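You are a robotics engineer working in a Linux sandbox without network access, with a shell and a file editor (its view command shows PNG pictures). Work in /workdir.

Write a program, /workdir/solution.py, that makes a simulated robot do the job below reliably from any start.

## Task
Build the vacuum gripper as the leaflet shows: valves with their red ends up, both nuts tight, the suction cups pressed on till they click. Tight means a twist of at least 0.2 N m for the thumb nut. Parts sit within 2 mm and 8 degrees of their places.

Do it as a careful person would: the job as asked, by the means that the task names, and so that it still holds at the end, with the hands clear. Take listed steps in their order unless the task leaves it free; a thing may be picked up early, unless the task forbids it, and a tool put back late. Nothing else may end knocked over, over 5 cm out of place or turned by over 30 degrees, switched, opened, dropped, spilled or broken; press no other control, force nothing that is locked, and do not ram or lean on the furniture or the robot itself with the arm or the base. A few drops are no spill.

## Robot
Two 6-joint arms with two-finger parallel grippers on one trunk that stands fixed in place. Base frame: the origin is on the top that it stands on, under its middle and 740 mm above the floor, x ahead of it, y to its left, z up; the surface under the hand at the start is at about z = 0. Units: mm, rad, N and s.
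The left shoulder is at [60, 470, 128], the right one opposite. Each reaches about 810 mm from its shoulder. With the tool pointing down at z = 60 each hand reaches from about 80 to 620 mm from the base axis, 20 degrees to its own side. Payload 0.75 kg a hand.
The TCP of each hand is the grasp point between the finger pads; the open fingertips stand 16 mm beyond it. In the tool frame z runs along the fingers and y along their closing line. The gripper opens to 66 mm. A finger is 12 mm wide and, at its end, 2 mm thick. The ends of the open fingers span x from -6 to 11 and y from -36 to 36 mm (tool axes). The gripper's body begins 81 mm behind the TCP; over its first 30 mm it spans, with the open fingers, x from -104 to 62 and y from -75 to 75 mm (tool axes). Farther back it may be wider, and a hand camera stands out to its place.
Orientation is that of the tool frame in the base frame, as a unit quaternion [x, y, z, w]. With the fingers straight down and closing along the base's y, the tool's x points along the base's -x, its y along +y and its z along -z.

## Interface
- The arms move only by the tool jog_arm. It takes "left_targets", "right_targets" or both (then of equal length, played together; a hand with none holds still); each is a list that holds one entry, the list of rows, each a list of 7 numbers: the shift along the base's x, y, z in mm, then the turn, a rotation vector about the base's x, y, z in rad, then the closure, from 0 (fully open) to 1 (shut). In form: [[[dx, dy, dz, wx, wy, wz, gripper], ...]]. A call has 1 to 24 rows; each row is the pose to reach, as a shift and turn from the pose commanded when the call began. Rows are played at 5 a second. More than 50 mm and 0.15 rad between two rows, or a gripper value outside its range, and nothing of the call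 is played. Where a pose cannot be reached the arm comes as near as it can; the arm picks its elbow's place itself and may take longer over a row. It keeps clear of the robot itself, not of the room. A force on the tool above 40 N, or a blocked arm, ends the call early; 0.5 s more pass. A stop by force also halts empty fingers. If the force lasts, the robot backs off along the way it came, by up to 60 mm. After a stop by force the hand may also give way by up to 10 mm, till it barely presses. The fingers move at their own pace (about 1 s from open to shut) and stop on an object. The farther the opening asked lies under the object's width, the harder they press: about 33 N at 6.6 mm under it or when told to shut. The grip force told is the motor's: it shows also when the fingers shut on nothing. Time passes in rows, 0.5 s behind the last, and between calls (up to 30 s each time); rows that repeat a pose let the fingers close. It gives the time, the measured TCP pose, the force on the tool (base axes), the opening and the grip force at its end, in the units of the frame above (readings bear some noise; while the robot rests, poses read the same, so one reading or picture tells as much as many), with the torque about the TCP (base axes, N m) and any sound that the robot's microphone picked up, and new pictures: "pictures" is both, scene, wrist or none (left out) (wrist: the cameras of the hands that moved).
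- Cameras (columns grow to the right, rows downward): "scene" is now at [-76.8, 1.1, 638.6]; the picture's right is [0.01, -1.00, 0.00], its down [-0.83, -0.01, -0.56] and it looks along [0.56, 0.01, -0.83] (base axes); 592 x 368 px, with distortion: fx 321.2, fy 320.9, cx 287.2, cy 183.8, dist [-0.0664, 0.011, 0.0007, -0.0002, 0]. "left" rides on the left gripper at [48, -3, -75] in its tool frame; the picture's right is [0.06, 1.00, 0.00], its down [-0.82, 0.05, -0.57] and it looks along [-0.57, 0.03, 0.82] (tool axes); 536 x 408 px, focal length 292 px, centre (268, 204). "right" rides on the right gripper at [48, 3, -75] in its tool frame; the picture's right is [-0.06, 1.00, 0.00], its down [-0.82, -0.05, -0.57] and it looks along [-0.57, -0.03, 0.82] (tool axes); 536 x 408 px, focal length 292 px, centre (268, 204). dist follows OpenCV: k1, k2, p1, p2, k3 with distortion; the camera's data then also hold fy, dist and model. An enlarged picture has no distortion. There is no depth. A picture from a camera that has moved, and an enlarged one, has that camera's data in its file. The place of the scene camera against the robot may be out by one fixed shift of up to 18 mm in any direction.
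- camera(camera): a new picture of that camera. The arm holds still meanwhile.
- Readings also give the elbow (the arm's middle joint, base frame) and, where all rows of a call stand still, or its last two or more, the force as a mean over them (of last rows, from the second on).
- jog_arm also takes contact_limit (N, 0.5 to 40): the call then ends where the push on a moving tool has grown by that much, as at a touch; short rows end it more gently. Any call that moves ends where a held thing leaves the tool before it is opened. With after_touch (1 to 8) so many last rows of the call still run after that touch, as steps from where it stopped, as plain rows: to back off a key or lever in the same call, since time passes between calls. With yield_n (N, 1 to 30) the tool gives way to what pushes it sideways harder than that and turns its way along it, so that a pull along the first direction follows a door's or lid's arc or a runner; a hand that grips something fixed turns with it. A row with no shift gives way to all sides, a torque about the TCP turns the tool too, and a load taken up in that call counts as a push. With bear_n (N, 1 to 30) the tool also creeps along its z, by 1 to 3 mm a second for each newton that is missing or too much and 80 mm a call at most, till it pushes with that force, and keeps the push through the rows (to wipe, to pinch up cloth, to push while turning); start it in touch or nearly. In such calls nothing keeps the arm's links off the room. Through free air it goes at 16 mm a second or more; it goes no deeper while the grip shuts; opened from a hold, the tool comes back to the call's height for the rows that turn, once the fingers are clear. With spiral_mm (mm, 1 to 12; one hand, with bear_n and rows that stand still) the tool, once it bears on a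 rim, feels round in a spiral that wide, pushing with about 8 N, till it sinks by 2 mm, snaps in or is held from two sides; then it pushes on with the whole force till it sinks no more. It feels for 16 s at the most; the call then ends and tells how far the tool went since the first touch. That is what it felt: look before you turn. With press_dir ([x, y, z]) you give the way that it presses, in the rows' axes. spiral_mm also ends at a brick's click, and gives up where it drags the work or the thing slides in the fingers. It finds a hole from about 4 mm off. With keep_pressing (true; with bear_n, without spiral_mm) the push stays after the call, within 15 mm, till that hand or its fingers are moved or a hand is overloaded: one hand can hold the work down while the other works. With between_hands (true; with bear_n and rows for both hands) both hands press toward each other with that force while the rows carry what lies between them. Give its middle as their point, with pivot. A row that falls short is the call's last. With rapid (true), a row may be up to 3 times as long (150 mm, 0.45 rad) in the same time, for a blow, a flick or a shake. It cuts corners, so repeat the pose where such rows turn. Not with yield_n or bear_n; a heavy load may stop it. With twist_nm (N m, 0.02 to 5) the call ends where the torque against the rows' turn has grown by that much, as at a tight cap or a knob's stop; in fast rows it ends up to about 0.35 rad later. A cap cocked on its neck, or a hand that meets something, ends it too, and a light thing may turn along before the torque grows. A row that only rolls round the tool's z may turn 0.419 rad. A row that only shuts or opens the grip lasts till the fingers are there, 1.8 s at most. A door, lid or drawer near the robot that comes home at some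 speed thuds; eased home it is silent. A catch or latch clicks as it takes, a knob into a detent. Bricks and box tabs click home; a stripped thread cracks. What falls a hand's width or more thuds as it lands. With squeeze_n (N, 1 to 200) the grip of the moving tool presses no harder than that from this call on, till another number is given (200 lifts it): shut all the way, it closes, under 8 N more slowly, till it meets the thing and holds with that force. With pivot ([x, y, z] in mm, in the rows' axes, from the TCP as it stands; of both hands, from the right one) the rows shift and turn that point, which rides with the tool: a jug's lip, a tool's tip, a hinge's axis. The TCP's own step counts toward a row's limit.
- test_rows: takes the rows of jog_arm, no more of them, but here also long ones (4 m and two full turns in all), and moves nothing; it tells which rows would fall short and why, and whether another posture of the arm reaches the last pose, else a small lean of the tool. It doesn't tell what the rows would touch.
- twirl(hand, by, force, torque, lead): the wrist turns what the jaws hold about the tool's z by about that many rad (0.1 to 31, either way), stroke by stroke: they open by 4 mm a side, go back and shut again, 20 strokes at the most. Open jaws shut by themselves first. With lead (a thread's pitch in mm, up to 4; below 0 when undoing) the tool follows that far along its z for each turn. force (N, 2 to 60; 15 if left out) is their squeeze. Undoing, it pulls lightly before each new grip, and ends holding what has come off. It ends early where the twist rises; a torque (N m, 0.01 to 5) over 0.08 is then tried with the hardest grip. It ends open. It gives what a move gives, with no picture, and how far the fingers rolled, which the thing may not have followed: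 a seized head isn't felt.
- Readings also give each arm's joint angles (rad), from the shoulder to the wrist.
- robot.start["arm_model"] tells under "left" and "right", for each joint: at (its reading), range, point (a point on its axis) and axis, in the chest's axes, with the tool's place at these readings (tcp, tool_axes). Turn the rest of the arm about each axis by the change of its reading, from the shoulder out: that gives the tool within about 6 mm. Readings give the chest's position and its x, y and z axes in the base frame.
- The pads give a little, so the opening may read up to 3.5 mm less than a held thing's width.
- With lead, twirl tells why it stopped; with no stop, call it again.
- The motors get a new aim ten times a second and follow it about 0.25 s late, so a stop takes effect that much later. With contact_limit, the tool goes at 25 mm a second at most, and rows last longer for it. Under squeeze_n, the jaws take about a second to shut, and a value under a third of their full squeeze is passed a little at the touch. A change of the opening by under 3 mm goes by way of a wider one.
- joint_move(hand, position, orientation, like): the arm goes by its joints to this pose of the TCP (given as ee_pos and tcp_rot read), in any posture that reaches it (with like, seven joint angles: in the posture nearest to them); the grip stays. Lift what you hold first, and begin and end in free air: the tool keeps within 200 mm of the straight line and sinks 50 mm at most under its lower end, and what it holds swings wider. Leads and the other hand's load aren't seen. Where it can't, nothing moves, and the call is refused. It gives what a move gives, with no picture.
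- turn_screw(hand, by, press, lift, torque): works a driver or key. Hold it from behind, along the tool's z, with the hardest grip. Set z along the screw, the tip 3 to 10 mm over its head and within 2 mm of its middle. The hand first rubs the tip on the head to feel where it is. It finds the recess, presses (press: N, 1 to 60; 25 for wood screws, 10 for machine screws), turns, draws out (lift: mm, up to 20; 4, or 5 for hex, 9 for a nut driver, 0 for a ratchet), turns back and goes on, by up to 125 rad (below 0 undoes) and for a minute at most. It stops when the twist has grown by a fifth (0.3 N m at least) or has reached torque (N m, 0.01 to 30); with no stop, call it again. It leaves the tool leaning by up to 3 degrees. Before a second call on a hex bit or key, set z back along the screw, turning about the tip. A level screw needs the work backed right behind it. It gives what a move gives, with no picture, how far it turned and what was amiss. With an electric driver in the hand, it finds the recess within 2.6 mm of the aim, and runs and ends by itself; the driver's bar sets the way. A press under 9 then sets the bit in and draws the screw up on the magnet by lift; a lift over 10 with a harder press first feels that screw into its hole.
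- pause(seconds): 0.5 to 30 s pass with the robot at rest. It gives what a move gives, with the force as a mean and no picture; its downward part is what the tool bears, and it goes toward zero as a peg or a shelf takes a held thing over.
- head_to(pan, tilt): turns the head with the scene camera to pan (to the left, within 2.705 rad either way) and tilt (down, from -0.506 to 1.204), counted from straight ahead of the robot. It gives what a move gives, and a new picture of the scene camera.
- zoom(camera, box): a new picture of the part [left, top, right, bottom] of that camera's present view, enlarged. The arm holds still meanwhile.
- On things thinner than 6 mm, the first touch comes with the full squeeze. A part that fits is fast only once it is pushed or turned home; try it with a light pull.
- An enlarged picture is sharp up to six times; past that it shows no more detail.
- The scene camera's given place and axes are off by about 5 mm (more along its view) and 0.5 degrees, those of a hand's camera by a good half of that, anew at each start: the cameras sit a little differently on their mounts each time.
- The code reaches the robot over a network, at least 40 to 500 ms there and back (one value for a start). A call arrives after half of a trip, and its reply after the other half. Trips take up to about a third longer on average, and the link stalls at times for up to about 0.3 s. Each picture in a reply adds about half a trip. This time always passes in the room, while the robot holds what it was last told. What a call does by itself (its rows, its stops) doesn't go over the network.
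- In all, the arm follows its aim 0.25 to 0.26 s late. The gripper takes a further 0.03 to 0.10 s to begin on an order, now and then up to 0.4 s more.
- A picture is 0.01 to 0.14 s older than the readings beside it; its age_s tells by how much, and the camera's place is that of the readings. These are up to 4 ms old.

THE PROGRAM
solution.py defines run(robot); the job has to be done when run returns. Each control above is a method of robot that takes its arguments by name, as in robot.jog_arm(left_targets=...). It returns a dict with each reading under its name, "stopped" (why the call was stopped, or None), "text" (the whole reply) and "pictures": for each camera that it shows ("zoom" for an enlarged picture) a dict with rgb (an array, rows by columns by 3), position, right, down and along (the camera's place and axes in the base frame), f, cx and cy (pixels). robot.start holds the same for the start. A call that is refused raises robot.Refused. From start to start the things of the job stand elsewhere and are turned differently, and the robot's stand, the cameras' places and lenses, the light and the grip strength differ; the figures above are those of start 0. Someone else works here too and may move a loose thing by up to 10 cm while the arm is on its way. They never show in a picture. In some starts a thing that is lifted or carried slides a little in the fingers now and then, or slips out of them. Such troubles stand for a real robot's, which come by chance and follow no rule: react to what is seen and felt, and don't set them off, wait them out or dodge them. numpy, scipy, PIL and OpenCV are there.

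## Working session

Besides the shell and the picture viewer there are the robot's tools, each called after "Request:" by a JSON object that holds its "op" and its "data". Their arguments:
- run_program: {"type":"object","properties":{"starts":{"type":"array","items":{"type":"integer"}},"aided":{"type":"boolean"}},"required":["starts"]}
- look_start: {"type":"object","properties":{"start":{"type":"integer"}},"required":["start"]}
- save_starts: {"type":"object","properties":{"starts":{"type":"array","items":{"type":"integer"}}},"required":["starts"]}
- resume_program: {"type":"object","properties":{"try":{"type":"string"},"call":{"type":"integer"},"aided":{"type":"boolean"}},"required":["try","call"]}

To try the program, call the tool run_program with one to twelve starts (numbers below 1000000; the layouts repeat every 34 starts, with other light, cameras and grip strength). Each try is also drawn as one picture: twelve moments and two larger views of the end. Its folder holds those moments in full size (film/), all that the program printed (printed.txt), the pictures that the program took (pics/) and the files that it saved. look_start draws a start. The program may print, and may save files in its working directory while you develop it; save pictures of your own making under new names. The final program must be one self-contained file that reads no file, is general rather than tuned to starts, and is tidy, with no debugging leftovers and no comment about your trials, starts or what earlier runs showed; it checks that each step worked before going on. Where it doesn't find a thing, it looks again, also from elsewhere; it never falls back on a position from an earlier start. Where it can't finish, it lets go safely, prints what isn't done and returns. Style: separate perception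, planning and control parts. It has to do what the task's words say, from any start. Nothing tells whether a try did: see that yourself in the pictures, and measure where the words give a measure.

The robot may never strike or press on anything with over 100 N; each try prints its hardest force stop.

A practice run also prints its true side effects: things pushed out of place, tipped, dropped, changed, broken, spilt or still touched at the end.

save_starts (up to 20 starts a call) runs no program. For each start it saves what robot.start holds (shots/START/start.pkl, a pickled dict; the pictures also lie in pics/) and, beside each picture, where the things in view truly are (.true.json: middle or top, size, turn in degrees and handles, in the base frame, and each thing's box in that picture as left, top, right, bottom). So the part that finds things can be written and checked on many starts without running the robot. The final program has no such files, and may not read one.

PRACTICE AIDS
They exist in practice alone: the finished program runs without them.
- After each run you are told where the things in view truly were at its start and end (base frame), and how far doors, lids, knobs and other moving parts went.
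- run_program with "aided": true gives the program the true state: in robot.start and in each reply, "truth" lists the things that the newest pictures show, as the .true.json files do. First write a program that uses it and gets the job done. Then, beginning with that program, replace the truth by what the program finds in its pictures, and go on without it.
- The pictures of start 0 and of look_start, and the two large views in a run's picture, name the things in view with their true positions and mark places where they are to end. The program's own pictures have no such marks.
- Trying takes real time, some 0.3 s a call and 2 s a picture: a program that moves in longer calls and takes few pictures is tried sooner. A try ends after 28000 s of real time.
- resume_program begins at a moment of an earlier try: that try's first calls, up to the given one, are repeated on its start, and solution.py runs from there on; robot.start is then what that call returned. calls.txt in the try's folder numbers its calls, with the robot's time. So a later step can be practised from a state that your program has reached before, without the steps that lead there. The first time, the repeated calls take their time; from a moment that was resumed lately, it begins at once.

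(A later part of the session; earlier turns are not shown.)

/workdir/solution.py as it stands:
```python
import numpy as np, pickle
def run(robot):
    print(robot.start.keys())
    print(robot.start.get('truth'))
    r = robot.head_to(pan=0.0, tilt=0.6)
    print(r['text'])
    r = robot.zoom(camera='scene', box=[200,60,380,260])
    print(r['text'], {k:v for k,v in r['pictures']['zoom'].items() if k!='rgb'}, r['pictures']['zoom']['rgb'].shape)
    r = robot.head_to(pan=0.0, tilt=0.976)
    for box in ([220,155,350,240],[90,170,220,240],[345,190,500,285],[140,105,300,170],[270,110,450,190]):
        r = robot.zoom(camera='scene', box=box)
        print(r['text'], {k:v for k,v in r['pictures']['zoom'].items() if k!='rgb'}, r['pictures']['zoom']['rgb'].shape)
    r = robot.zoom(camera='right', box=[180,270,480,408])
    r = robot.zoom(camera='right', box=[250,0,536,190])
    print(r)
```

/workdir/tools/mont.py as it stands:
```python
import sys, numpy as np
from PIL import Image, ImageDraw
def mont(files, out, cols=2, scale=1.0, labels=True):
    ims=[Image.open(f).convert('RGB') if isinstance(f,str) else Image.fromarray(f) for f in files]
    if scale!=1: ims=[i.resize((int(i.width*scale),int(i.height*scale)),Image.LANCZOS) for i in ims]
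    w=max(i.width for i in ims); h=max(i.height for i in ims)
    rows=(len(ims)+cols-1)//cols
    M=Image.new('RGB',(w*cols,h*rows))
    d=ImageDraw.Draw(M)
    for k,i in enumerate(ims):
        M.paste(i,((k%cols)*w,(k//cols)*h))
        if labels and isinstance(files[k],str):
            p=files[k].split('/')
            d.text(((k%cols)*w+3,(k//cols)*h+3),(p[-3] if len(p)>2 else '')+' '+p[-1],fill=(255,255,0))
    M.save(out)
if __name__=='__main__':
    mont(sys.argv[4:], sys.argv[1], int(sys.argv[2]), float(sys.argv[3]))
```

View /workdir/v/a.png

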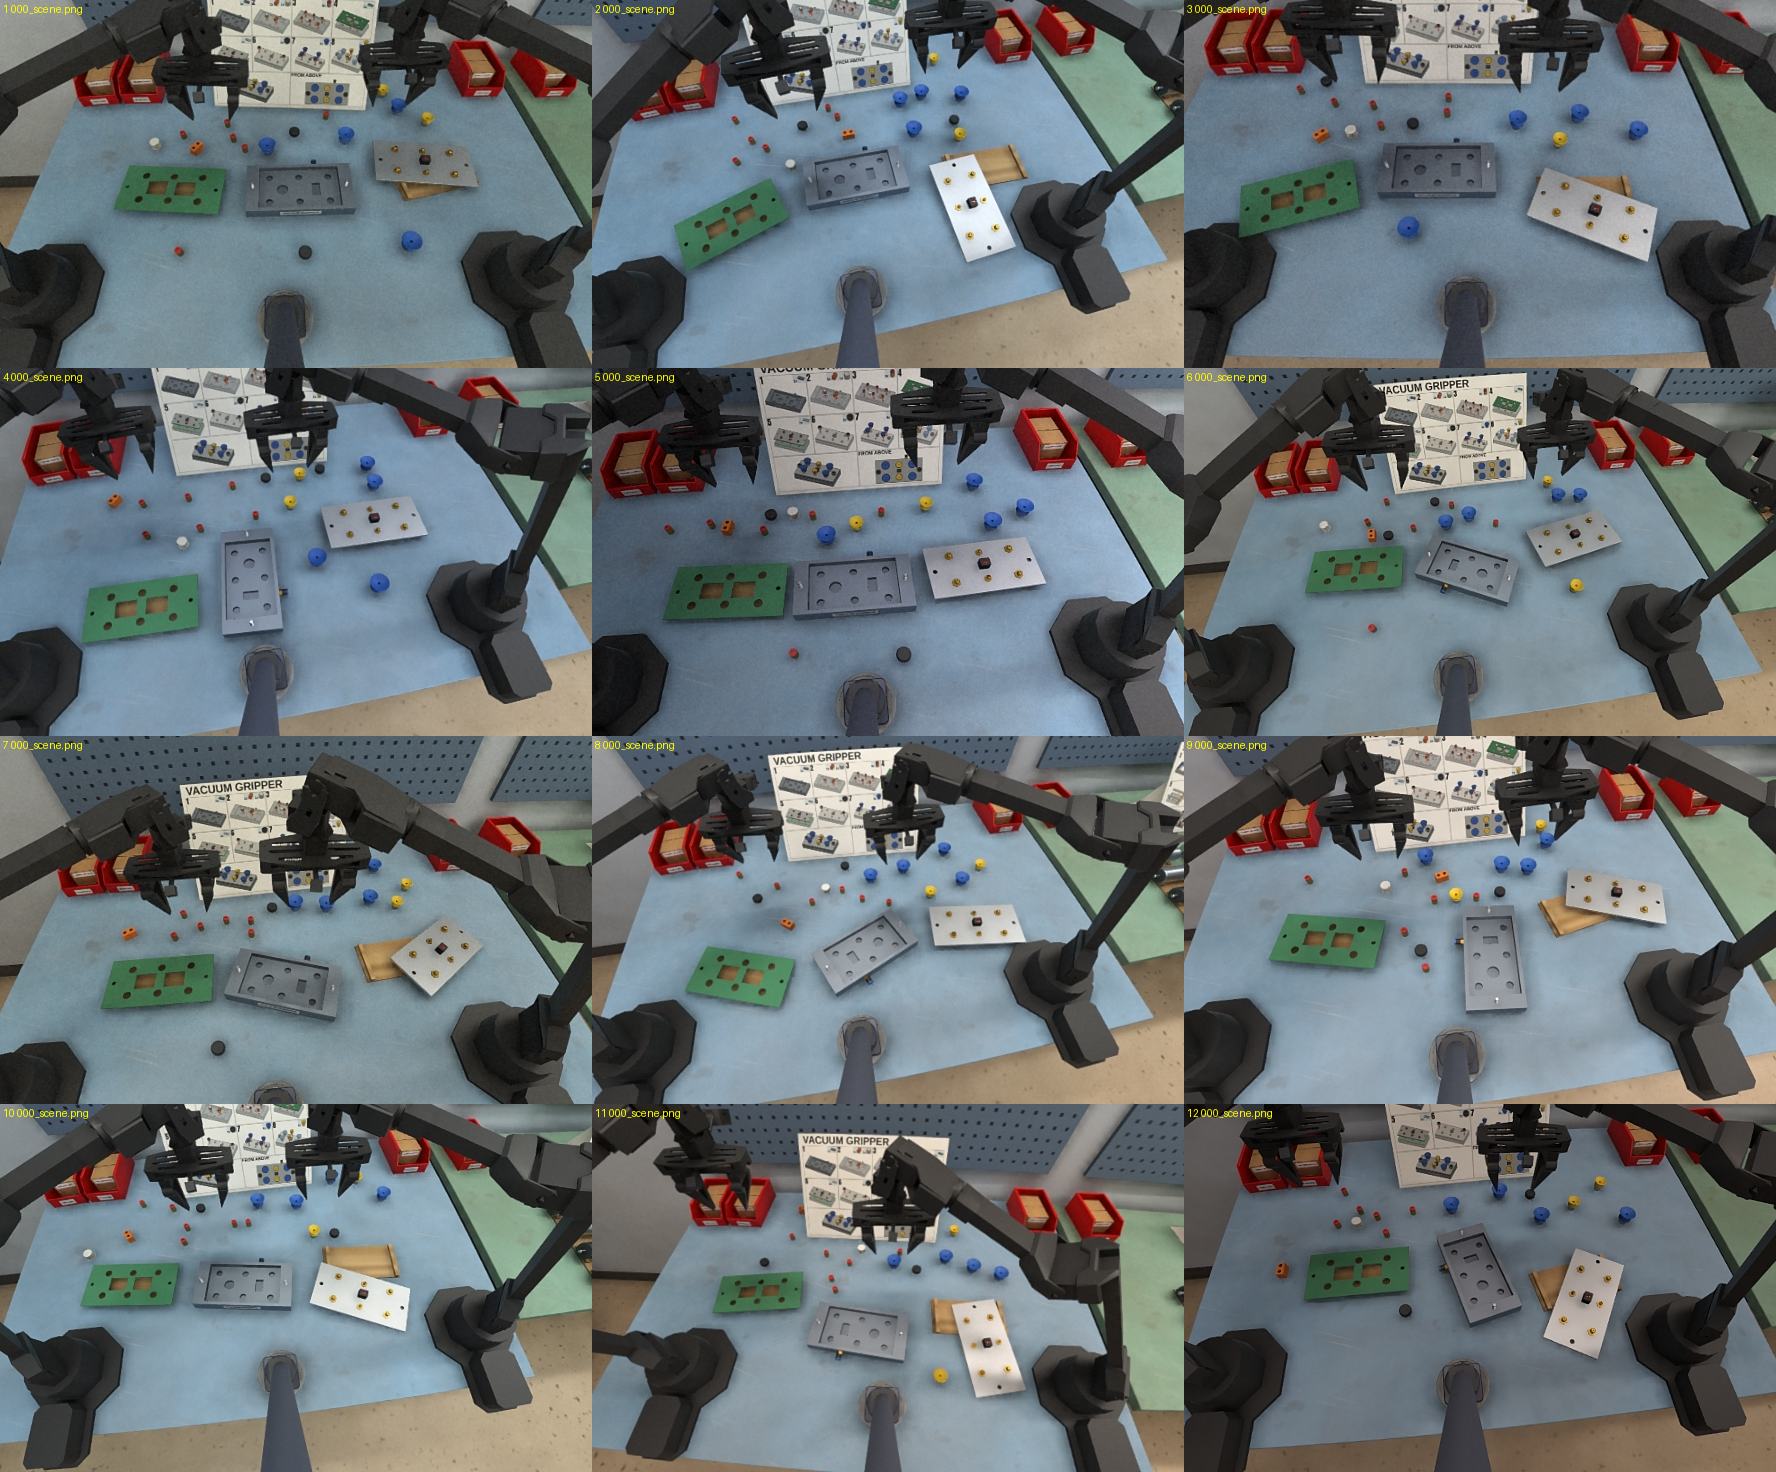

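```bash
cd /workdir; cat > lab.py <<'EOF'
import numpy as np, pickle, time
from scipy.spatial.transform import Rotation as Rot
LOG=[]
def Rdown(yaw=0.0):
    return Rot.from_euler('z',yaw).as_matrix()@np.diag([-1.,1.,-1.])
class Lab:
    def __init__(s, robot):
        s.r=robot; s.last=dict(robot.start); s.grip={'left':0.,'right':0.}
        s.log=[('start',{}, s.strip(robot.start))]; s.t0=time.time()
    def strip(s,r):
        d={k:v for k,v in r.items() if k!='pictures'}
        d['pictures']={c:{k:v for k,v in p.items()} for c,p in r.get('pictures',{}).items()}
        return d
    def call(s,name,**kw):
        r=getattr(s.r,name)(**kw)
        s.last.update({k:v for k,v in r.items()})
        s.log.append((name,kw,s.strip(r)))
        return r
    def pose(s,h):
        return np.array(s.last[h+'_ee_pos']), Rot.from_quat(s.last[h+'_tcp_rot']).as_matrix()
    def delta(s,h,dp,dr=(0,0,0),grip=None,step=40.,hold=0,**kw):
        if grip is not None: s.grip[h]=grip
        dp=np.array(dp,float); dr=np.array(dr,float)
        n=int(max(1,np.ceil(np.linalg.norm(dp)/step),np.ceil(np.linalg.norm(dr)/0.14)))
        k=int(np.ceil(n/(24-hold))); n=int(np.ceil(n/k))
        for _ in range(k):
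            rows=[[*(dp/k*i/n),*(dr/k*i/n),s.grip[h]] for i in range(1,n+1)]
            rows+= [rows[-1]]*hold
            r=s.call('jog_arm',**{h+'_targets':[[[float(x) for x in q] for q in rows]]},**kw)
            if r['stopped']: break
        return r
    def goto(s,h,p,R=None,it=1,**kw):
        for _ in range(it):
            p0,R0=s.pose(h)
            dr=Rot.from_matrix(R@R0.T).as_rotvec() if R is not None else np.zeros(3)
            r=s.delta(h,np.array(p)-p0,dr,**kw)
        return r
    def zoom(s,cam,box): return s.call('zoom',camera=cam,box=[float(b) for b in box])['pictures']['zoom']
    def cam(s,cam): return s.call('camera',camera=cam)['pictures'][cam]
    def save(s,name='log.pkl'):
        pickle.dump(s.log,open(name,'wb')); print('real',time.time()-s.t0)
def proj(p,X):
    d=np.array(X,float)-p['position']
    z=d@p['along']
    return np.stack([p['cx']+p['f']*(d@p['right'])/z, p['cy']+p['f']*(d@p['down'])/z],-1)
EOF
cat > exp.py <<'EOF'
def run(robot):
    import os
    print(os.getcwd(), os.listdir('.'), os.path.exists('/workdir/lab.py'))
    L=Lab(robot)
    try:
        for h,sg in (('left',1),('right',-1)):
            r=L.goto(h,[300,sg*480,300],Rdown(0)); print(r['text'])
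        r=L.call('head_to',pan=0.0,tilt=0.7); p=r['pictures']['scene']
        for b in ([235,95,335,160],[290,95,390,160],[235,150,335,215],[290,150,390,215]): L.zoom('scene',b)
        r=L.call('head_to',pan=0.0,tilt=1.0); p=r['pictures']['scene']
        for X in ([301,29,24],[301,-40,24],[301,100,24],[272,309,16],[187,-286,24],[473,144,11],[454,-105,18],[154,101,10]):
            u,v=proj(p,X); L.zoom('scene',[u-49,v-30,u+49,v+30])
        for i,(P,yaw) in enumerate((([280,29,230],0),([280,29,150],0),([301,0,150],1.2),([301,60,150],-1.2),([330,29,150],2.2))):
            r=L.goto('right',P,Rdown(yaw)); print(P,r['right_ee_pos'],r['right_tcp_rot'],r['right_joint angles'],r['stopped'])
            r=L.goto('right',P,Rdown(yaw)); print(P,r['right_ee_pos'],r['right_tcp_rot'],r['right_joint angles'],r['stopped'])
            L.cam('right')
        L.goto('right',[330,29,150],Rdown(0))
        for d in (0.5,0.5,0.5,1,1,2,-0.5,-0.5,-1,-1,-2,-2,4,-4):
            r=L.delta('right',[d,0,0]); print(d,r['right_ee_pos'],r['right_tcp_rot'],r['right_ft_force'],r['time_s'])
        for d in (0.5,0.5,0.5,1,1,2,-0.5,-0.5,-1,-1,-2,-2,4,-4):
            r=L.delta('right',[0,0,d]); print(d,r['right_ee_pos'],r['right_tcp_rot'],r['right_ft_force'],r['time_s'])
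        r=L.delta('right',[0,0,0],grip=1.0); print(r['text'])
        L.cam('right')
        L.zoom('right',[200,100,340,260])
    finally:
        L.save()
    print('.'*1500)
EOF
cat lab.py exp.py > solution.py
```

```text
(no output)
```

Request:
{"op": "run_program", "data": {"starts": [0], "aided": true}}

```text
start 0: the program ran to its end; ended at 58 s after 63 calls; force stops 0; side effects: none; picture: runs/003_start0/film.png
truly, at the start (base frame, mm): gripper housing middle [301.0, 29.0, 24.0], turned -83.0 degrees; check valve middle [500.0, 249.0, 11.0], turned -127.0 degrees; check valve middle [421.0, 37.0, 11.0], turned 100.0 degrees; check valve middle [504.0, 71.0, 11.0], turned -6.0 degrees; check valve middle [72.0, 143.0, 11.0], turned -35.0 degrees; check valve middle [544.0, 243.0, 11.0], turned -18.0 degrees; check valve middle [408.0, 312.0, 11.0], turned 34.0 degrees; filter cartridge middle [480.0, 382.0, 11.0], turned 17.0 degrees; ejector cartridge middle [473.0, 144.0, 11.0], turned -20.0 degrees; fiber gasket middle [272.0, 309.0, 16.0], turned -90.0 degrees; cup plate middle [187.0, -286.0, 24.0], turned 83.0 degrees; thumb nut middle [154.0, 101.0, 10.0], turned -130.0 degrees; thumb nut middle [424.0, 229.0, 10.0], turned -137.0 degrees; large suction cup middle [454.0, -105.0, 18.0], turned -79.0 degrees; large suction cup middle [498.0, 21.0, 18.0], turned -4.0 degrees; large suction cup middle [493.0, -351.0, 18.0], turned -65.0 degrees
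truly, at the end (base frame, mm): gripper housing middle [301.0, 29.0, 24.0], turned -83.0 degrees; check valve middle [500.0, 249.0, 11.0], turned -127.0 degrees; check valve middle [421.0, 37.0, 11.0], turned 100.0 degrees; check valve middle [504.0, 71.0, 11.0], turned -6.0 degrees; check valve middle [72.0, 143.0, 11.0], turned -35.0 degrees; check valve middle [544.0, 243.0, 11.0], turned -18.0 degrees; check valve middle [408.0, 312.0, 11.0], turned 34.0 degrees; filter cartridge middle [480.0, 382.0, 11.0], turned 17.0 degrees; ejector cartridge middle [473.0, 144.0, 11.0], turned -20.0 degrees; fiber gasket middle [272.0, 309.0, 16.0], turned -90.0 degrees; cup plate middle [187.0, -286.0, 24.0], turned 83.0 degrees; thumb nut middle [154.0, 101.0, 10.0], turned -130.0 degrees; thumb nut middle [424.0, 229.0, 10.0], turned -137.0 degrees; large suction cup middle [454.0, -105.0, 18.0], turned -79.0 degrees; large suction cup middle [498.0, 21.0, 18.0], turned -4.0 degrees; large suction cup middle [493.0, -351.0, 18.0], turned -65.0 degrees
 [-1.4, -1.8, -2.5] 55.4
-4 [321.3, 23.6, 143.0] [-0.536, 0.844, -0.008, -0.005] [3.6, 7.2, 1.0] 56.3
time_s: 58.0
left_ee_pos: [301.8, 479.9, 301.8]
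left_tcp_rot: [0.0, 1.0, -0.007, -0.002]
left_ft_force: [-0.1, -0.3, -0.5]
left_mean force: [0.1, -0.24, 0.12]
left_moment: [0.01, 0.01, -0.01]
left_gripper_width: 66.0
left_finger_force: 0.2
left_joint angles: [-0.052, -0.354, 0.0, 1.684, 0.014, 1.817, -0.049]
left_elbow: [12.0, 467.0, 430.0]
right_ee_pos: [321.0, 22.7, 138.5]
right_tcp_rot: [-0.536, 0.844, -0.01, -0.009]
right_ft_force: [5.0, 8.2, 1.8]
right_mean force: [3.48, 6.42, 0.93]
right_moment: [-0.08, 0.03, -0.01]
right_gripper_width: 0.0
right_finger_force: 26.1
right_joint angles: [1.087, 0.887, 0.0, 0.461, -0.009, 1.82, -0.047]
right_elbow: [186.0, -231.2, 270.9]
right joints allow a turn about the tool's z of: [2.967, -2.967]
chest position: [-0.2, 0.2, 128.0]
chest axes: [[1.0, 0.0, 0.0], [0.0, 1.0, 0.0], [0.0, 0.0, 1.0]]
head pan, tilt: [0.0, 1.0]
real 81.51252961158752
............................................................................................................................................................................................................................................................................................................................................................................................................................................................................................................................................................................................................................................................................................................................................................................................................................................................................................................................................................................................................................................................................................................................................................................................................................................................................................................................................................................................................................................................................................................................................................
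```

```bash
cd /workdir; d=$(ls -d runs/* | tail -1); ls $d $d/pics | grep -v json | tr '\n' ' '; cat $d/printed.txt | cut -c1-200 | grep -v "^left_\|^chest\|^head"
```

```text
runs/003_start0: calls.txt film film.png log.pkl pics printed.txt solution.py  runs/003_start0/pics: 000_left.png 000_right.png 000_scene.png 003_scene.png 004_zoom.png 005_zoom.png 006_zoom.png 007_zoom.png 008_scene.png 009_zoom.png 010_zoom.png 011_zoom.png 012_zoom.png 013_zoom.png 014_zoom.png 015_zoom.png 016_zoom.png 020_right.png 023_right.png 027_right.png 031_right.png 034_right.png 071_right.png 072_zoom.png /workdir/runs/003_start0 ['.link', 'solution.py', 'printed.txt', 'pics'] True
time_s: 2.2
right_ee_pos: [273.2, -91.6, 215.3]
right_tcp_rot: [-0.003, 1.0, -0.007, -0.004]
right_ft_force: [-0.1, 0.9, 0.7]
right_moment: [-0.02, -0.03, -0.02]
right_gripper_width: 66.0
right_finger_force: 0.1
right_joint angles: [1.058, 0.271, 0.0, 1.253, 0.0, 1.634, 1.052]
right_elbow: [127.9, -350.1, 401.0]
left joints allow a turn about the tool's z of: [2.967, -2.967]
time_s: 4.9
right_ee_pos: [299.8, -478.5, 301.8]
right_tcp_rot: [0.002, 1.0, 0.009, -0.004]
right_ft_force: [-1.1, 0.4, -1.7]
right_moment: [-0.04, -0.1, -0.02]
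right_gripper_width: 66.0
right_finger_force: 0.1
right_joint angles: [-0.049, -0.36, 0.0, 1.689, 0.017, 1.82, -0.042]
right_elbow: [10.1, -468.2, 430.1]
right joints allow a turn about the tool's z of: [2.967, -2.967]
[280, 29, 230] [280.7, 3.1, 231.2] [-0.004, 1.0, -0.005, 0.002] [1.138, 0.791, 0.0, 0.318, -0.009, 2.042, 1.124] None
[280, 29, 230] [281.0, 3.9, 230.7] [-0.003, 1.0, -0.005, 0.002] [1.138, 0.813, 0.0, 0.274, -0.009, 2.063, 1.126] None
[280, 29, 150] [281.3, 26.7, 146.6] [-0.001, 1.0, -0.007, 0.002] [1.155, 0.754, 0.0, 0.684, -0.009, 1.716, 1.152] None
[280, 29, 150] [280.6, 28.3, 146.6] [0.004, 1.0, -0.003, 0.001] [1.155, 0.754, 0.0, 0.682, -0.003, 1.71, 1.162] None
[301, 0, 150] [297.9, 3.1, 144.0] [-0.565, 0.825, 0.004, -0.023] [1.094, 0.696, 0.0, 0.796, 0.03, 1.686, -0.106] None
[301, 0, 150] [301.1, -1.0, 150.8] [-0.567, 0.824, 0.003, -0.002] [1.094, 0.646, 0.0, 0.862, 0.005, 1.634, -0.113] None
[301, 60, 150] [302.7, 30.7, 161.6] [0.08, 0.997, -0.012, 0.015] [1.131, 0.948, 0.0, 0.26, -0.037, 1.946, 1.278] None
[301, 60, 150] [302.7, 30.7, 160.4] [0.111, 0.994, -0.012, 0.014] [1.133, 0.962, 0.0, 0.237, -0.037, 1.957, 1.339] None
[330, 29, 150] [314.8, 29.7, 152.8] [-0.588, 0.809, -0.002, -0.004] [1.1, 0.983, 0.0, 0.222, 0.002, 1.946, -0.157] None
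[330, 29, 150] [321.6, 28.3, 134.4] [0.76, -0.649, 0.001, 0.017] [1.086, 0.997, 0.0, 0.258, 0.005, 1.92, -0.642] None
0.5 [323.6, 25.8, 149.4] [-0.538, 0.843, -0.005, -0.003] [0.0, -0.6, -0.3] 32.6
0.5 [323.6, 25.8, 149.5] [-0.538, 0.843, -0.005, -0.003] [-1.6, 0.0, -0.7] 33.5
0.5 [323.7, 25.8, 149.4] [-0.538, 0.843, -0.005, -0.003] [-1.4, -0.8, 0.0] 34.3
1 [324.7, 25.6, 145.8] [-0.537, 0.843, -0.007, -0.006] [1.3, 1.6, 0.6] 35.2
1 [325.7, 25.3, 142.9] [-0.537, 0.844, -0.007, -0.007] [1.6, 3.5, -0.5] 36.1
2 [325.7, 25.3, 143.0] [-0.537, 0.844, -0.007, -0.007] [1.7, 3.4, -0.4] 36.9
-0.5 [325.8, 25.2, 143.1] [-0.537, 0.844, -0.007, -0.007] [1.2, 3.4, -0.3] 37.8
-0.5 [325.4, 24.7, 139.6] [-0.537, 0.844, -0.009, -0.01] [3.3, 6.1, 0.0] 38.7
-1 [325.2, 24.1, 139.2] [-0.537, 0.844, -0.009, -0.01] [4.8, 6.9, 0.0] 39.8
-1 [325.2, 24.0, 139.2] [-0.537, 0.844, -0.009, -0.01] [3.3, 6.7, 0.3] 40.7
-2 [324.4, 22.5, 139.9] [-0.536, 0.844, -0.009, -0.009] [3.1, 8.0, 1.2] 41.5
-2 [322.1, 22.5, 140.4] [-0.536, 0.844, -0.009, -0.009] [1.9, 2.7, -0.8] 42.4
4 [322.4, 23.5, 149.4] [-0.537, 0.844, -0.006, -0.003] [-2.4, -4.1, -1.8] 43.3
-4 [322.3, 23.2, 149.0] [-0.536, 0.844, -0.006, -0.003] [1.0, 2.0, 0.7] 44.1
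0.5 [322.3, 23.2, 149.0] [-0.536, 0.844, -0.006, -0.003] [1.2, 1.0, 0.2] 45.0
0.5 [322.3, 23.2, 149.1] [-0.536, 0.844, -0.006, -0.003] [2.6, 3.1, 1.2] 45.9
0.5 [322.2, 23.2, 149.1] [-0.536, 0.844, -0.006, -0.003] [2.1, 3.5, 0.6] 46.7
1 [321.9, 23.3, 149.1] [-0.536, 0.844, -0.006, -0.003] [2.4, 4.9, 1.2] 47.6
1 [321.3, 23.1, 149.1] [-0.536, 0.844, -0.007, -0.004] [0.5, -0.9, -1.4] 48.4
2 [321.0, 22.7, 153.4] [-0.536, 0.844, -0.006, -0.003] [-1.9, -2.7, -1.1] 49.3
-0.5 [321.0, 22.7, 153.6] [-0.536, 0.844, -0.006, -0.003] [-1.3, -3.4, -1.7] 50.2
-0.5 [321.0, 22.9, 153.2] [-0.536, 0.844, -0.006, -0.002] [1.1, 2.5, 1.1] 51.1
-1 [321.2, 22.9, 149.9] [-0.536, 0.844, -0.007, -0.005] [2.7, 5.5, 2.2] 52.0
-1 [320.9, 22.8, 147.7] [-0.536, 0.844, -0.008, -0.006] [3.4, 5.9, 1.2] 52.9
-2 [321.1, 23.1, 141.9] [-0.536, 0.844, -0.009, -0.008] [4.2, 7.9, 2.5] 53.7
-2 [321.0, 22.7, 138.8] [-0.536, 0.844, -0.01, -0.009] [4.5, 8.5, 2.1] 54.6
4 [320.6, 22.7, 145.8] [-0.536, 0.844, -0.008, -0.007] [-1.4, -1.8, -2.5] 55.4
-4 [321.3, 23.6, 143.0] [-0.536, 0.844, -0.008, -0.005] [3.6, 7.2, 1.0] 56.3
time_s: 58.0
right_ee_pos: [321.0, 22.7, 138.5]
right_tcp_rot: [-0.536, 0.844, -0.01, -0.009]
right_ft_force: [5.0, 8.2, 1.8]
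right_mean force: [3.48, 6.42, 0.93]
right_moment: [-0.08, 0.03, -0.01]
right_gripper_width: 0.0
right_finger_force: 26.1
right_joint angles: [1.087, 0.887, 0.0, 0.461, -0.009, 1.82, -0.047]
right_elbow: [186.0, -231.2, 270.9]
right joints allow a turn about the tool's z of: [2.967, -2.967]
real 81.51252961158752
........................................................................................................................................................................................................
```

```bash
cd /workdir; python3 tools/mont.py v/a.png 2 1.5 runs/003_start0/pics/00{4,5,6,7}_zoom.png; python3 tools/mont.py v/b.png 3 1.0 runs/003_start0/pics/0{09,10,11,12,13,14,15,16}_zoom.png runs/003_start0/pics/0{20,23,27,31,34,71}_right.png runs/003_start0/pics/072_zoom.png
```

```text
(no output)
```

View /workdir/v/a.png

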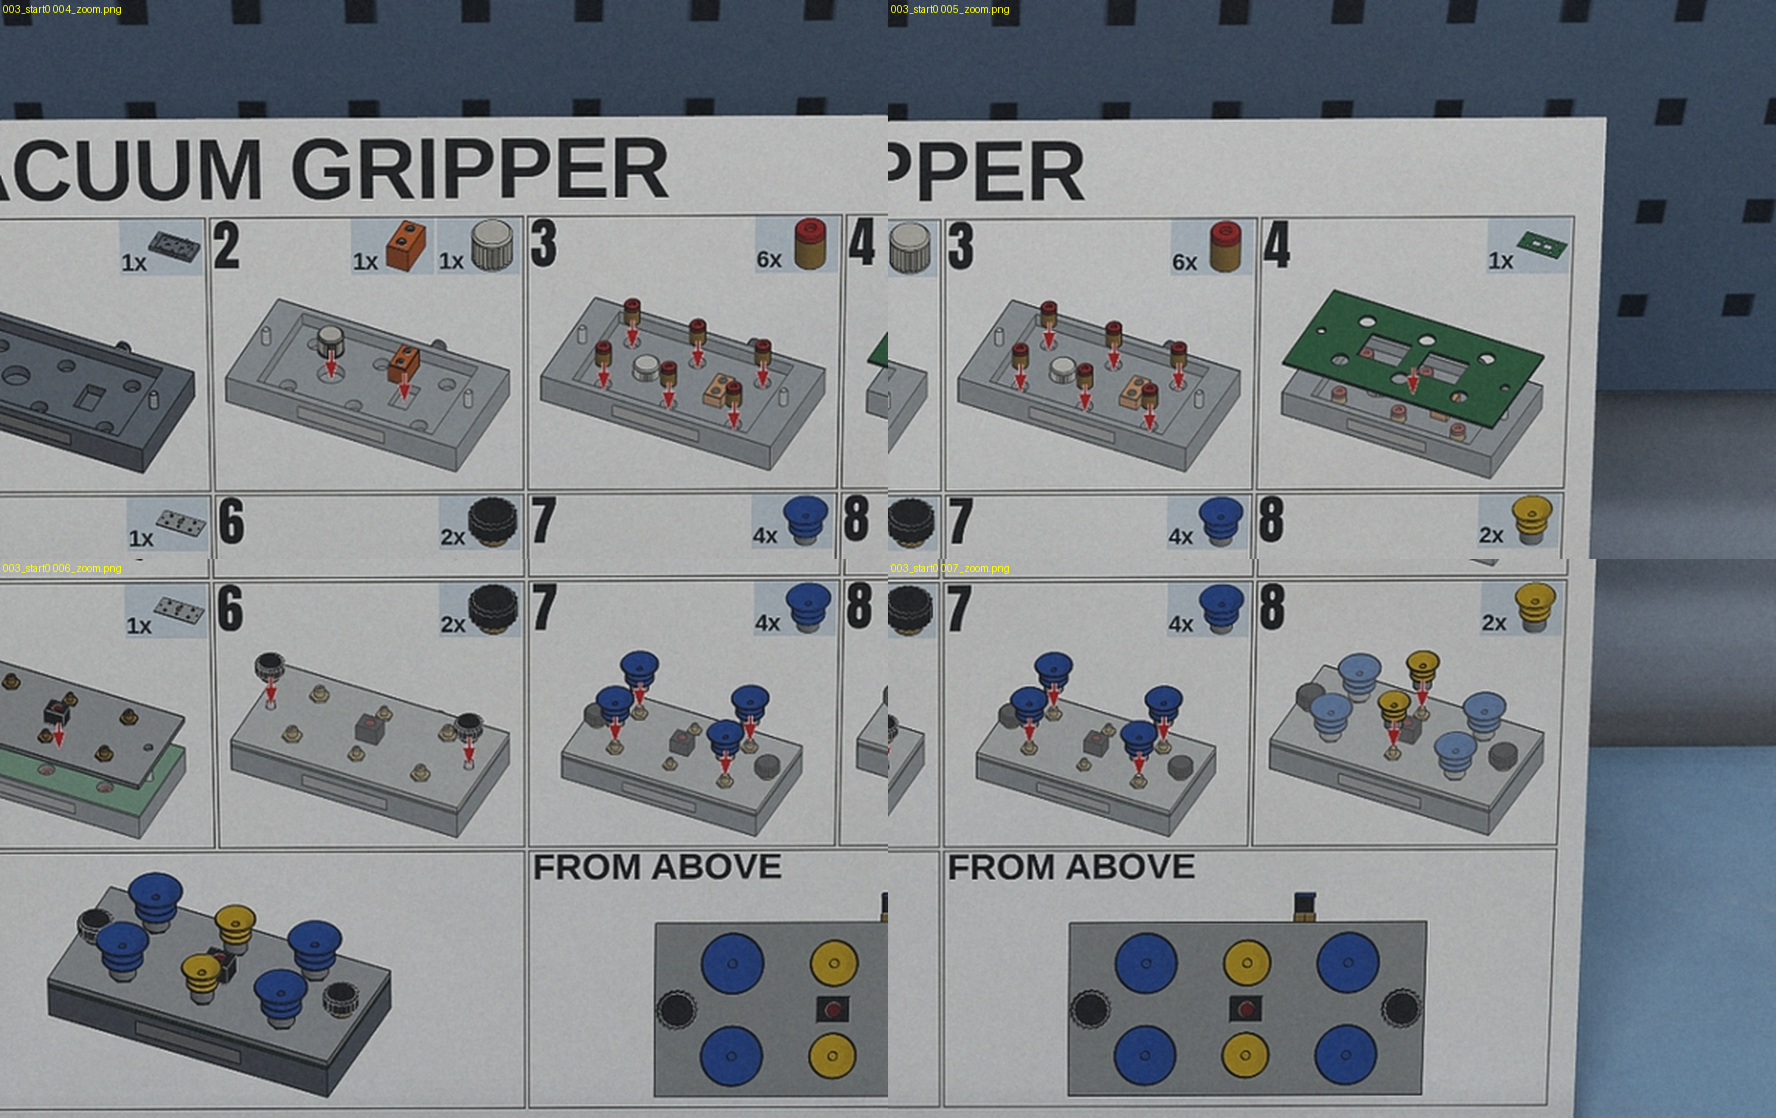

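View /workdir/v/b.png

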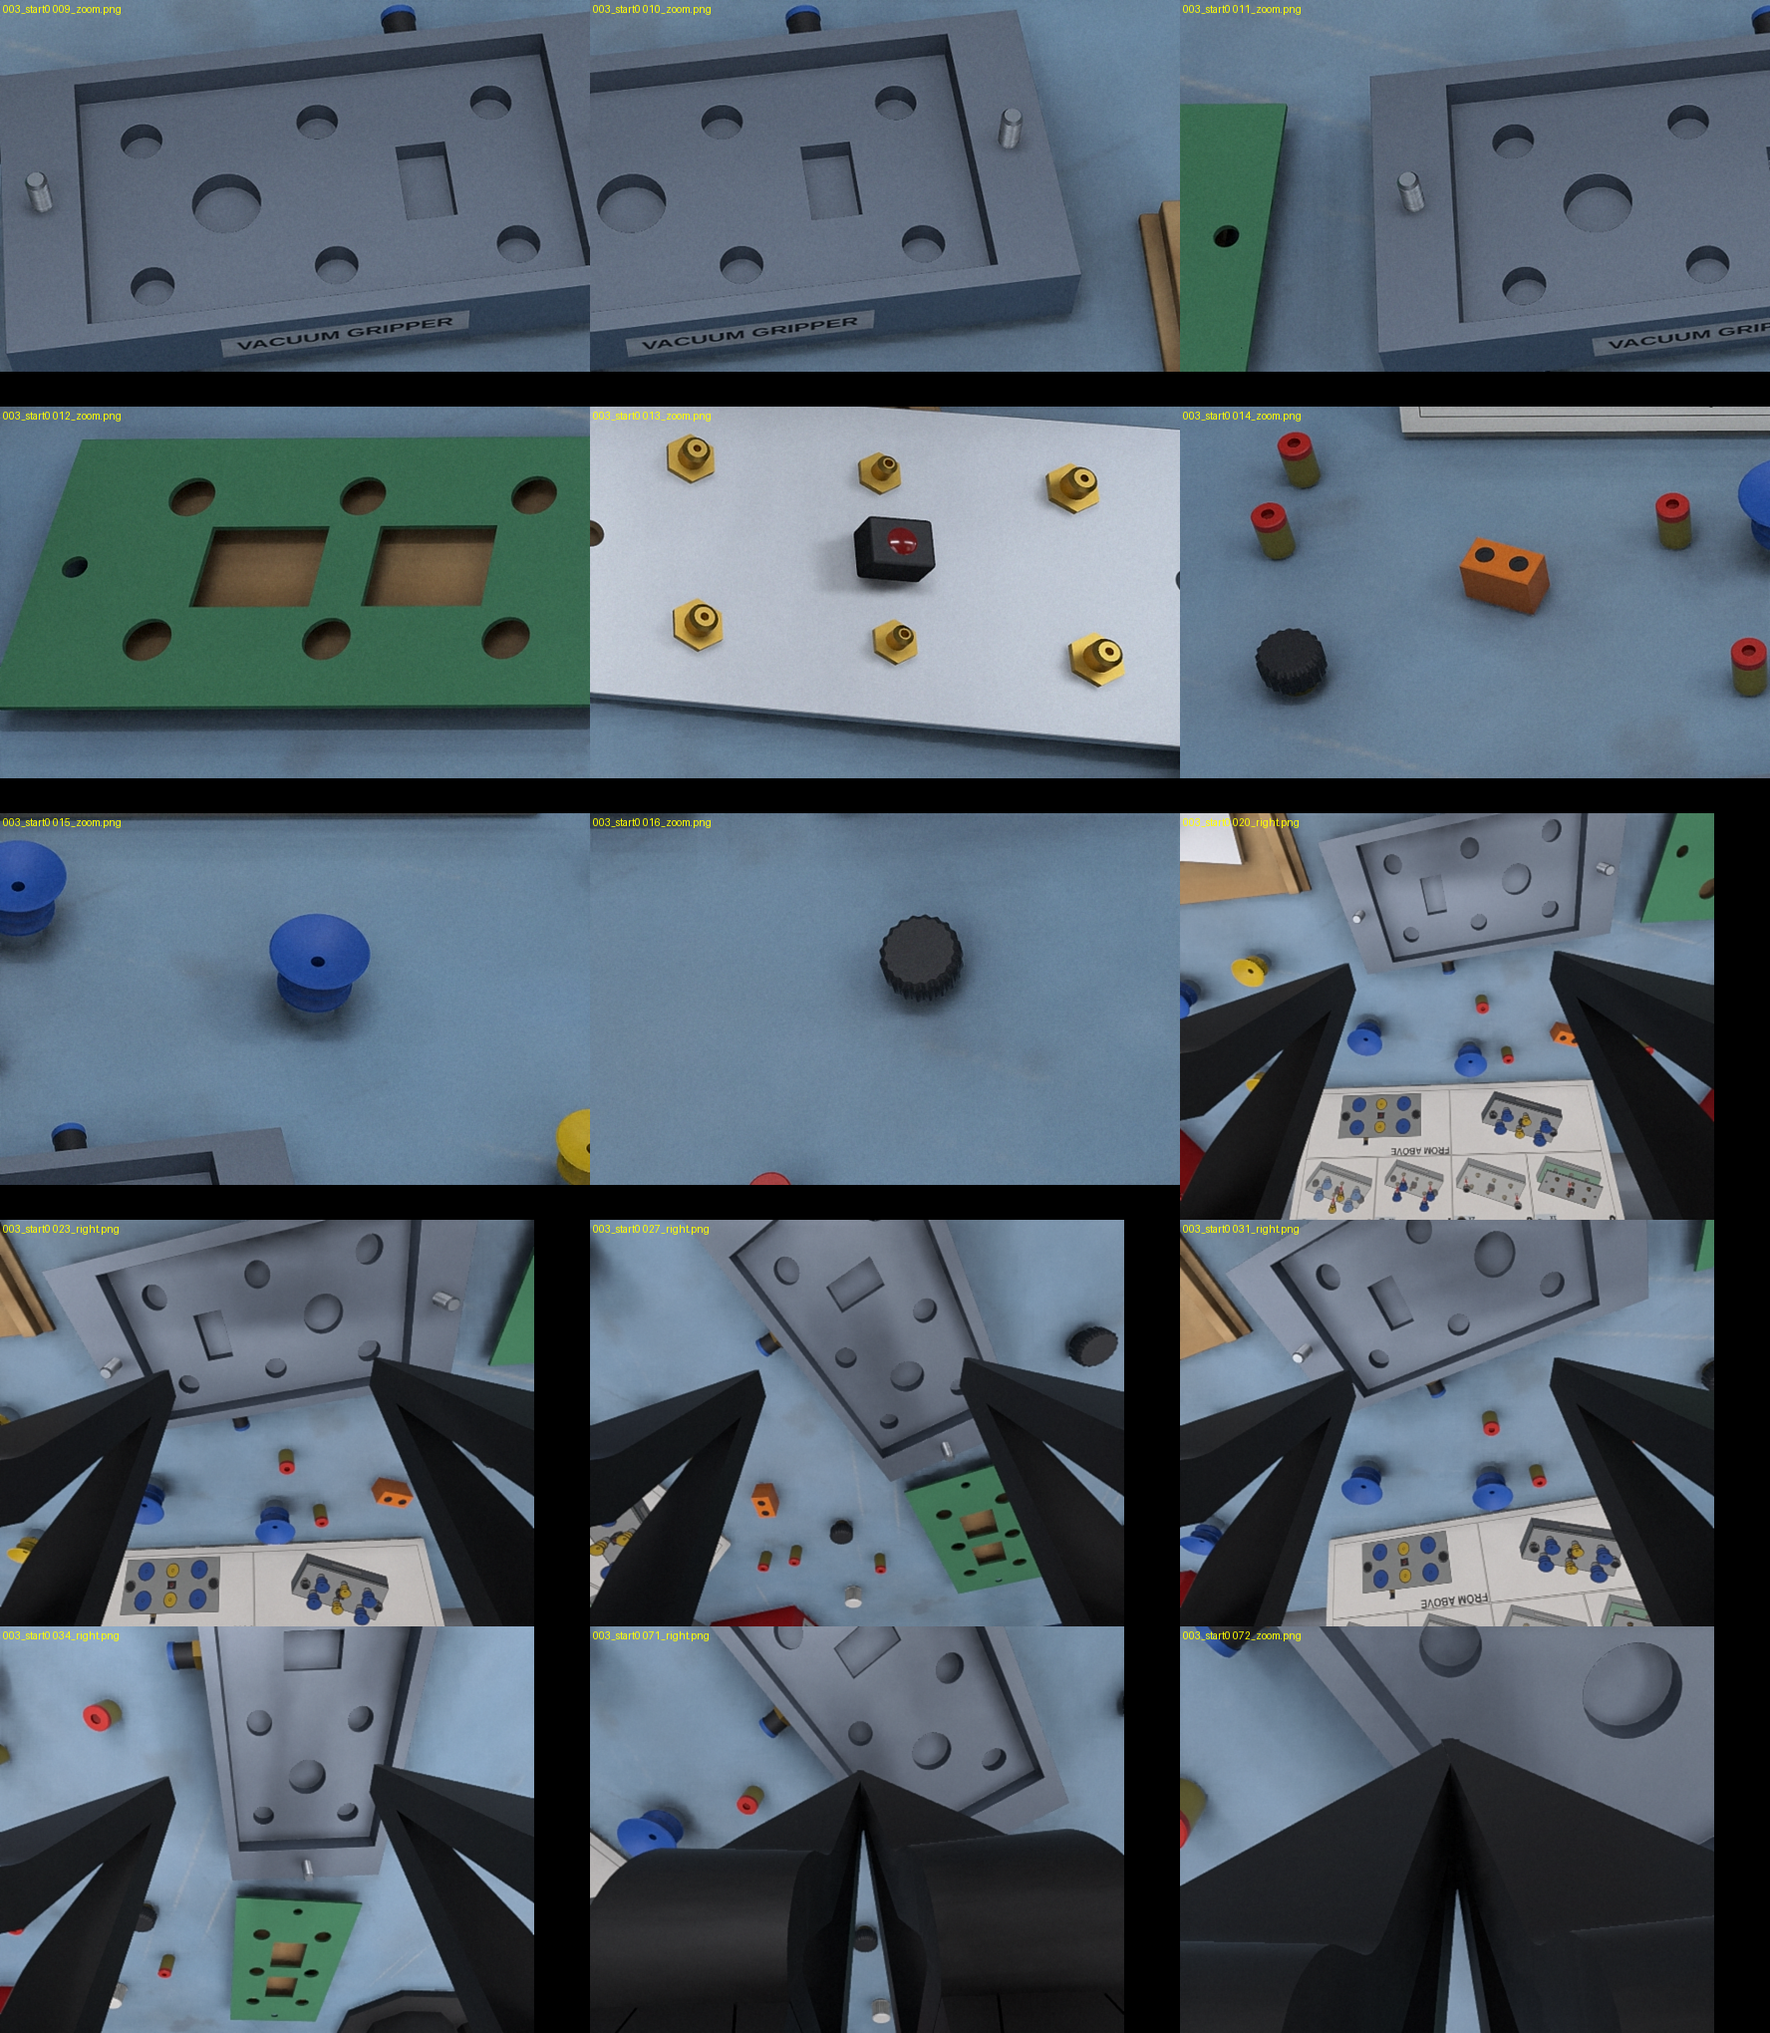

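```bash
cd /workdir
cat > tools/t1.py <<'EOF'
import json, numpy as np
def cam(f):
    d=json.load(open(f)); return {k:np.array(v) if isinstance(v,list) else v for k,v in d.items()}
def back(p,uv,z):
    uv=np.atleast_2d(np.array(uv,float))
    d=p['along']+np.outer((uv[:,0]-p['cx'])/p['f'],p['right'])+np.outer((uv[:,1]-p['cy'])/p['f'],p['down'])
    return p['position']+d*((z-p['position'][2])/d[:,2])[:,None]
p=cam('runs/002_start0/pics/004_zoom.json')
def m(pts): return (np.array(pts,float)-[710,0])/1.2
C=back(p,m([(751,128),(1284,71),(1341,301),(756,371)]),30)
print(C,[np.linalg.norm(C[i]-C[i-1]) for i in range(4)])
c=C.mean(0); ex=(C[1]+C[2]-C[0]-C[3]); ex/=np.linalg.norm(ex); ey=np.cross([0,0,1],ex)
print(c,np.degrees(np.arctan2(ex[1],ex[0])))
def loc(pts,z): 
    X=back(p,m(pts),z)-c; return np.round(np.stack([X@ex,X@ey],1),1).tolist()
print('recess',loc([(817,137),(1225,92),(1269,293),(828,345)],30))
for z in (20,18,16):
  print(z,'floor',loc([(821,153),(1222,108)],z))
  print('bores',loc([(875,186),(1028,169),(1179,152),(884,313),(1045,294),(1204,276),(949,240)],z))
  print('ej',loc([(1096,191),(1140,186),(1151,249),(1105,255)],z))
print('stud',loc([(783,219),(1281,163)],47))
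for z in (0,2): print('foot',loc([(765,403),(1333,335)],z))
EOF
python3 tools/t1.py
```

```text
[[ 347.51898298  143.53008467   30.        ]
 [ 378.8579627   -93.50104254   30.        ]
 [ 260.69545576 -108.81898625   30.        ]
 [ 228.71701703  128.64486415   30.        ]] [np.float64(119.7308519260076), np.float64(239.09388723734497), np.float64(119.15123770268445), np.float64(239.60738884776953)]
[303.94735462  17.46373001  30.        ] -82.3992559815392
recess [[-90.6, 51.2], [91.4, 51.6], [90.8, -52.0], [-90.9, -52.0]]
20 floor [[-90.2, 49.4], [90.5, 50.0]]
bores [[-67.6, 28.8], [-0.2, 28.8], [67.2, 28.9], [-68.0, -34.7], [-0.4, -34.6], [67.2, -34.9], [-38.0, -2.9]]
ej [[27.9, 13.4], [47.4, 13.5], [47.1, -18.8], [27.2, -19.2]]
18 floor [[-90.4, 50.8], [90.9, 51.4]]
bores [[-67.7, 30.1], [-0.1, 30.1], [67.6, 30.2], [-68.1, -33.6], [-0.3, -33.5], [67.5, -33.8], [-38.0, -1.7]]
ej [[28.1, 14.7], [47.6, 14.7], [47.4, -17.7], [27.4, -18.0]]
16 floor [[-90.6, 52.2], [91.3, 52.8]]
bores [[-67.8, 31.4], [0.0, 31.4], [67.9, 31.6], [-68.2, -32.5], [-0.2, -32.4], [67.9, -32.6], [-38.0, -0.5]]
ej [[28.3, 16.0], [47.9, 16.0], [47.6, -16.5], [27.6, -16.8]]
stud [[-104.8, -0.2], [104.6, -0.1]]
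foot [[-121.1, -59.4], [120.0, -59.5]]
foot [[-120.9, -60.4], [119.5, -60.5]]
```

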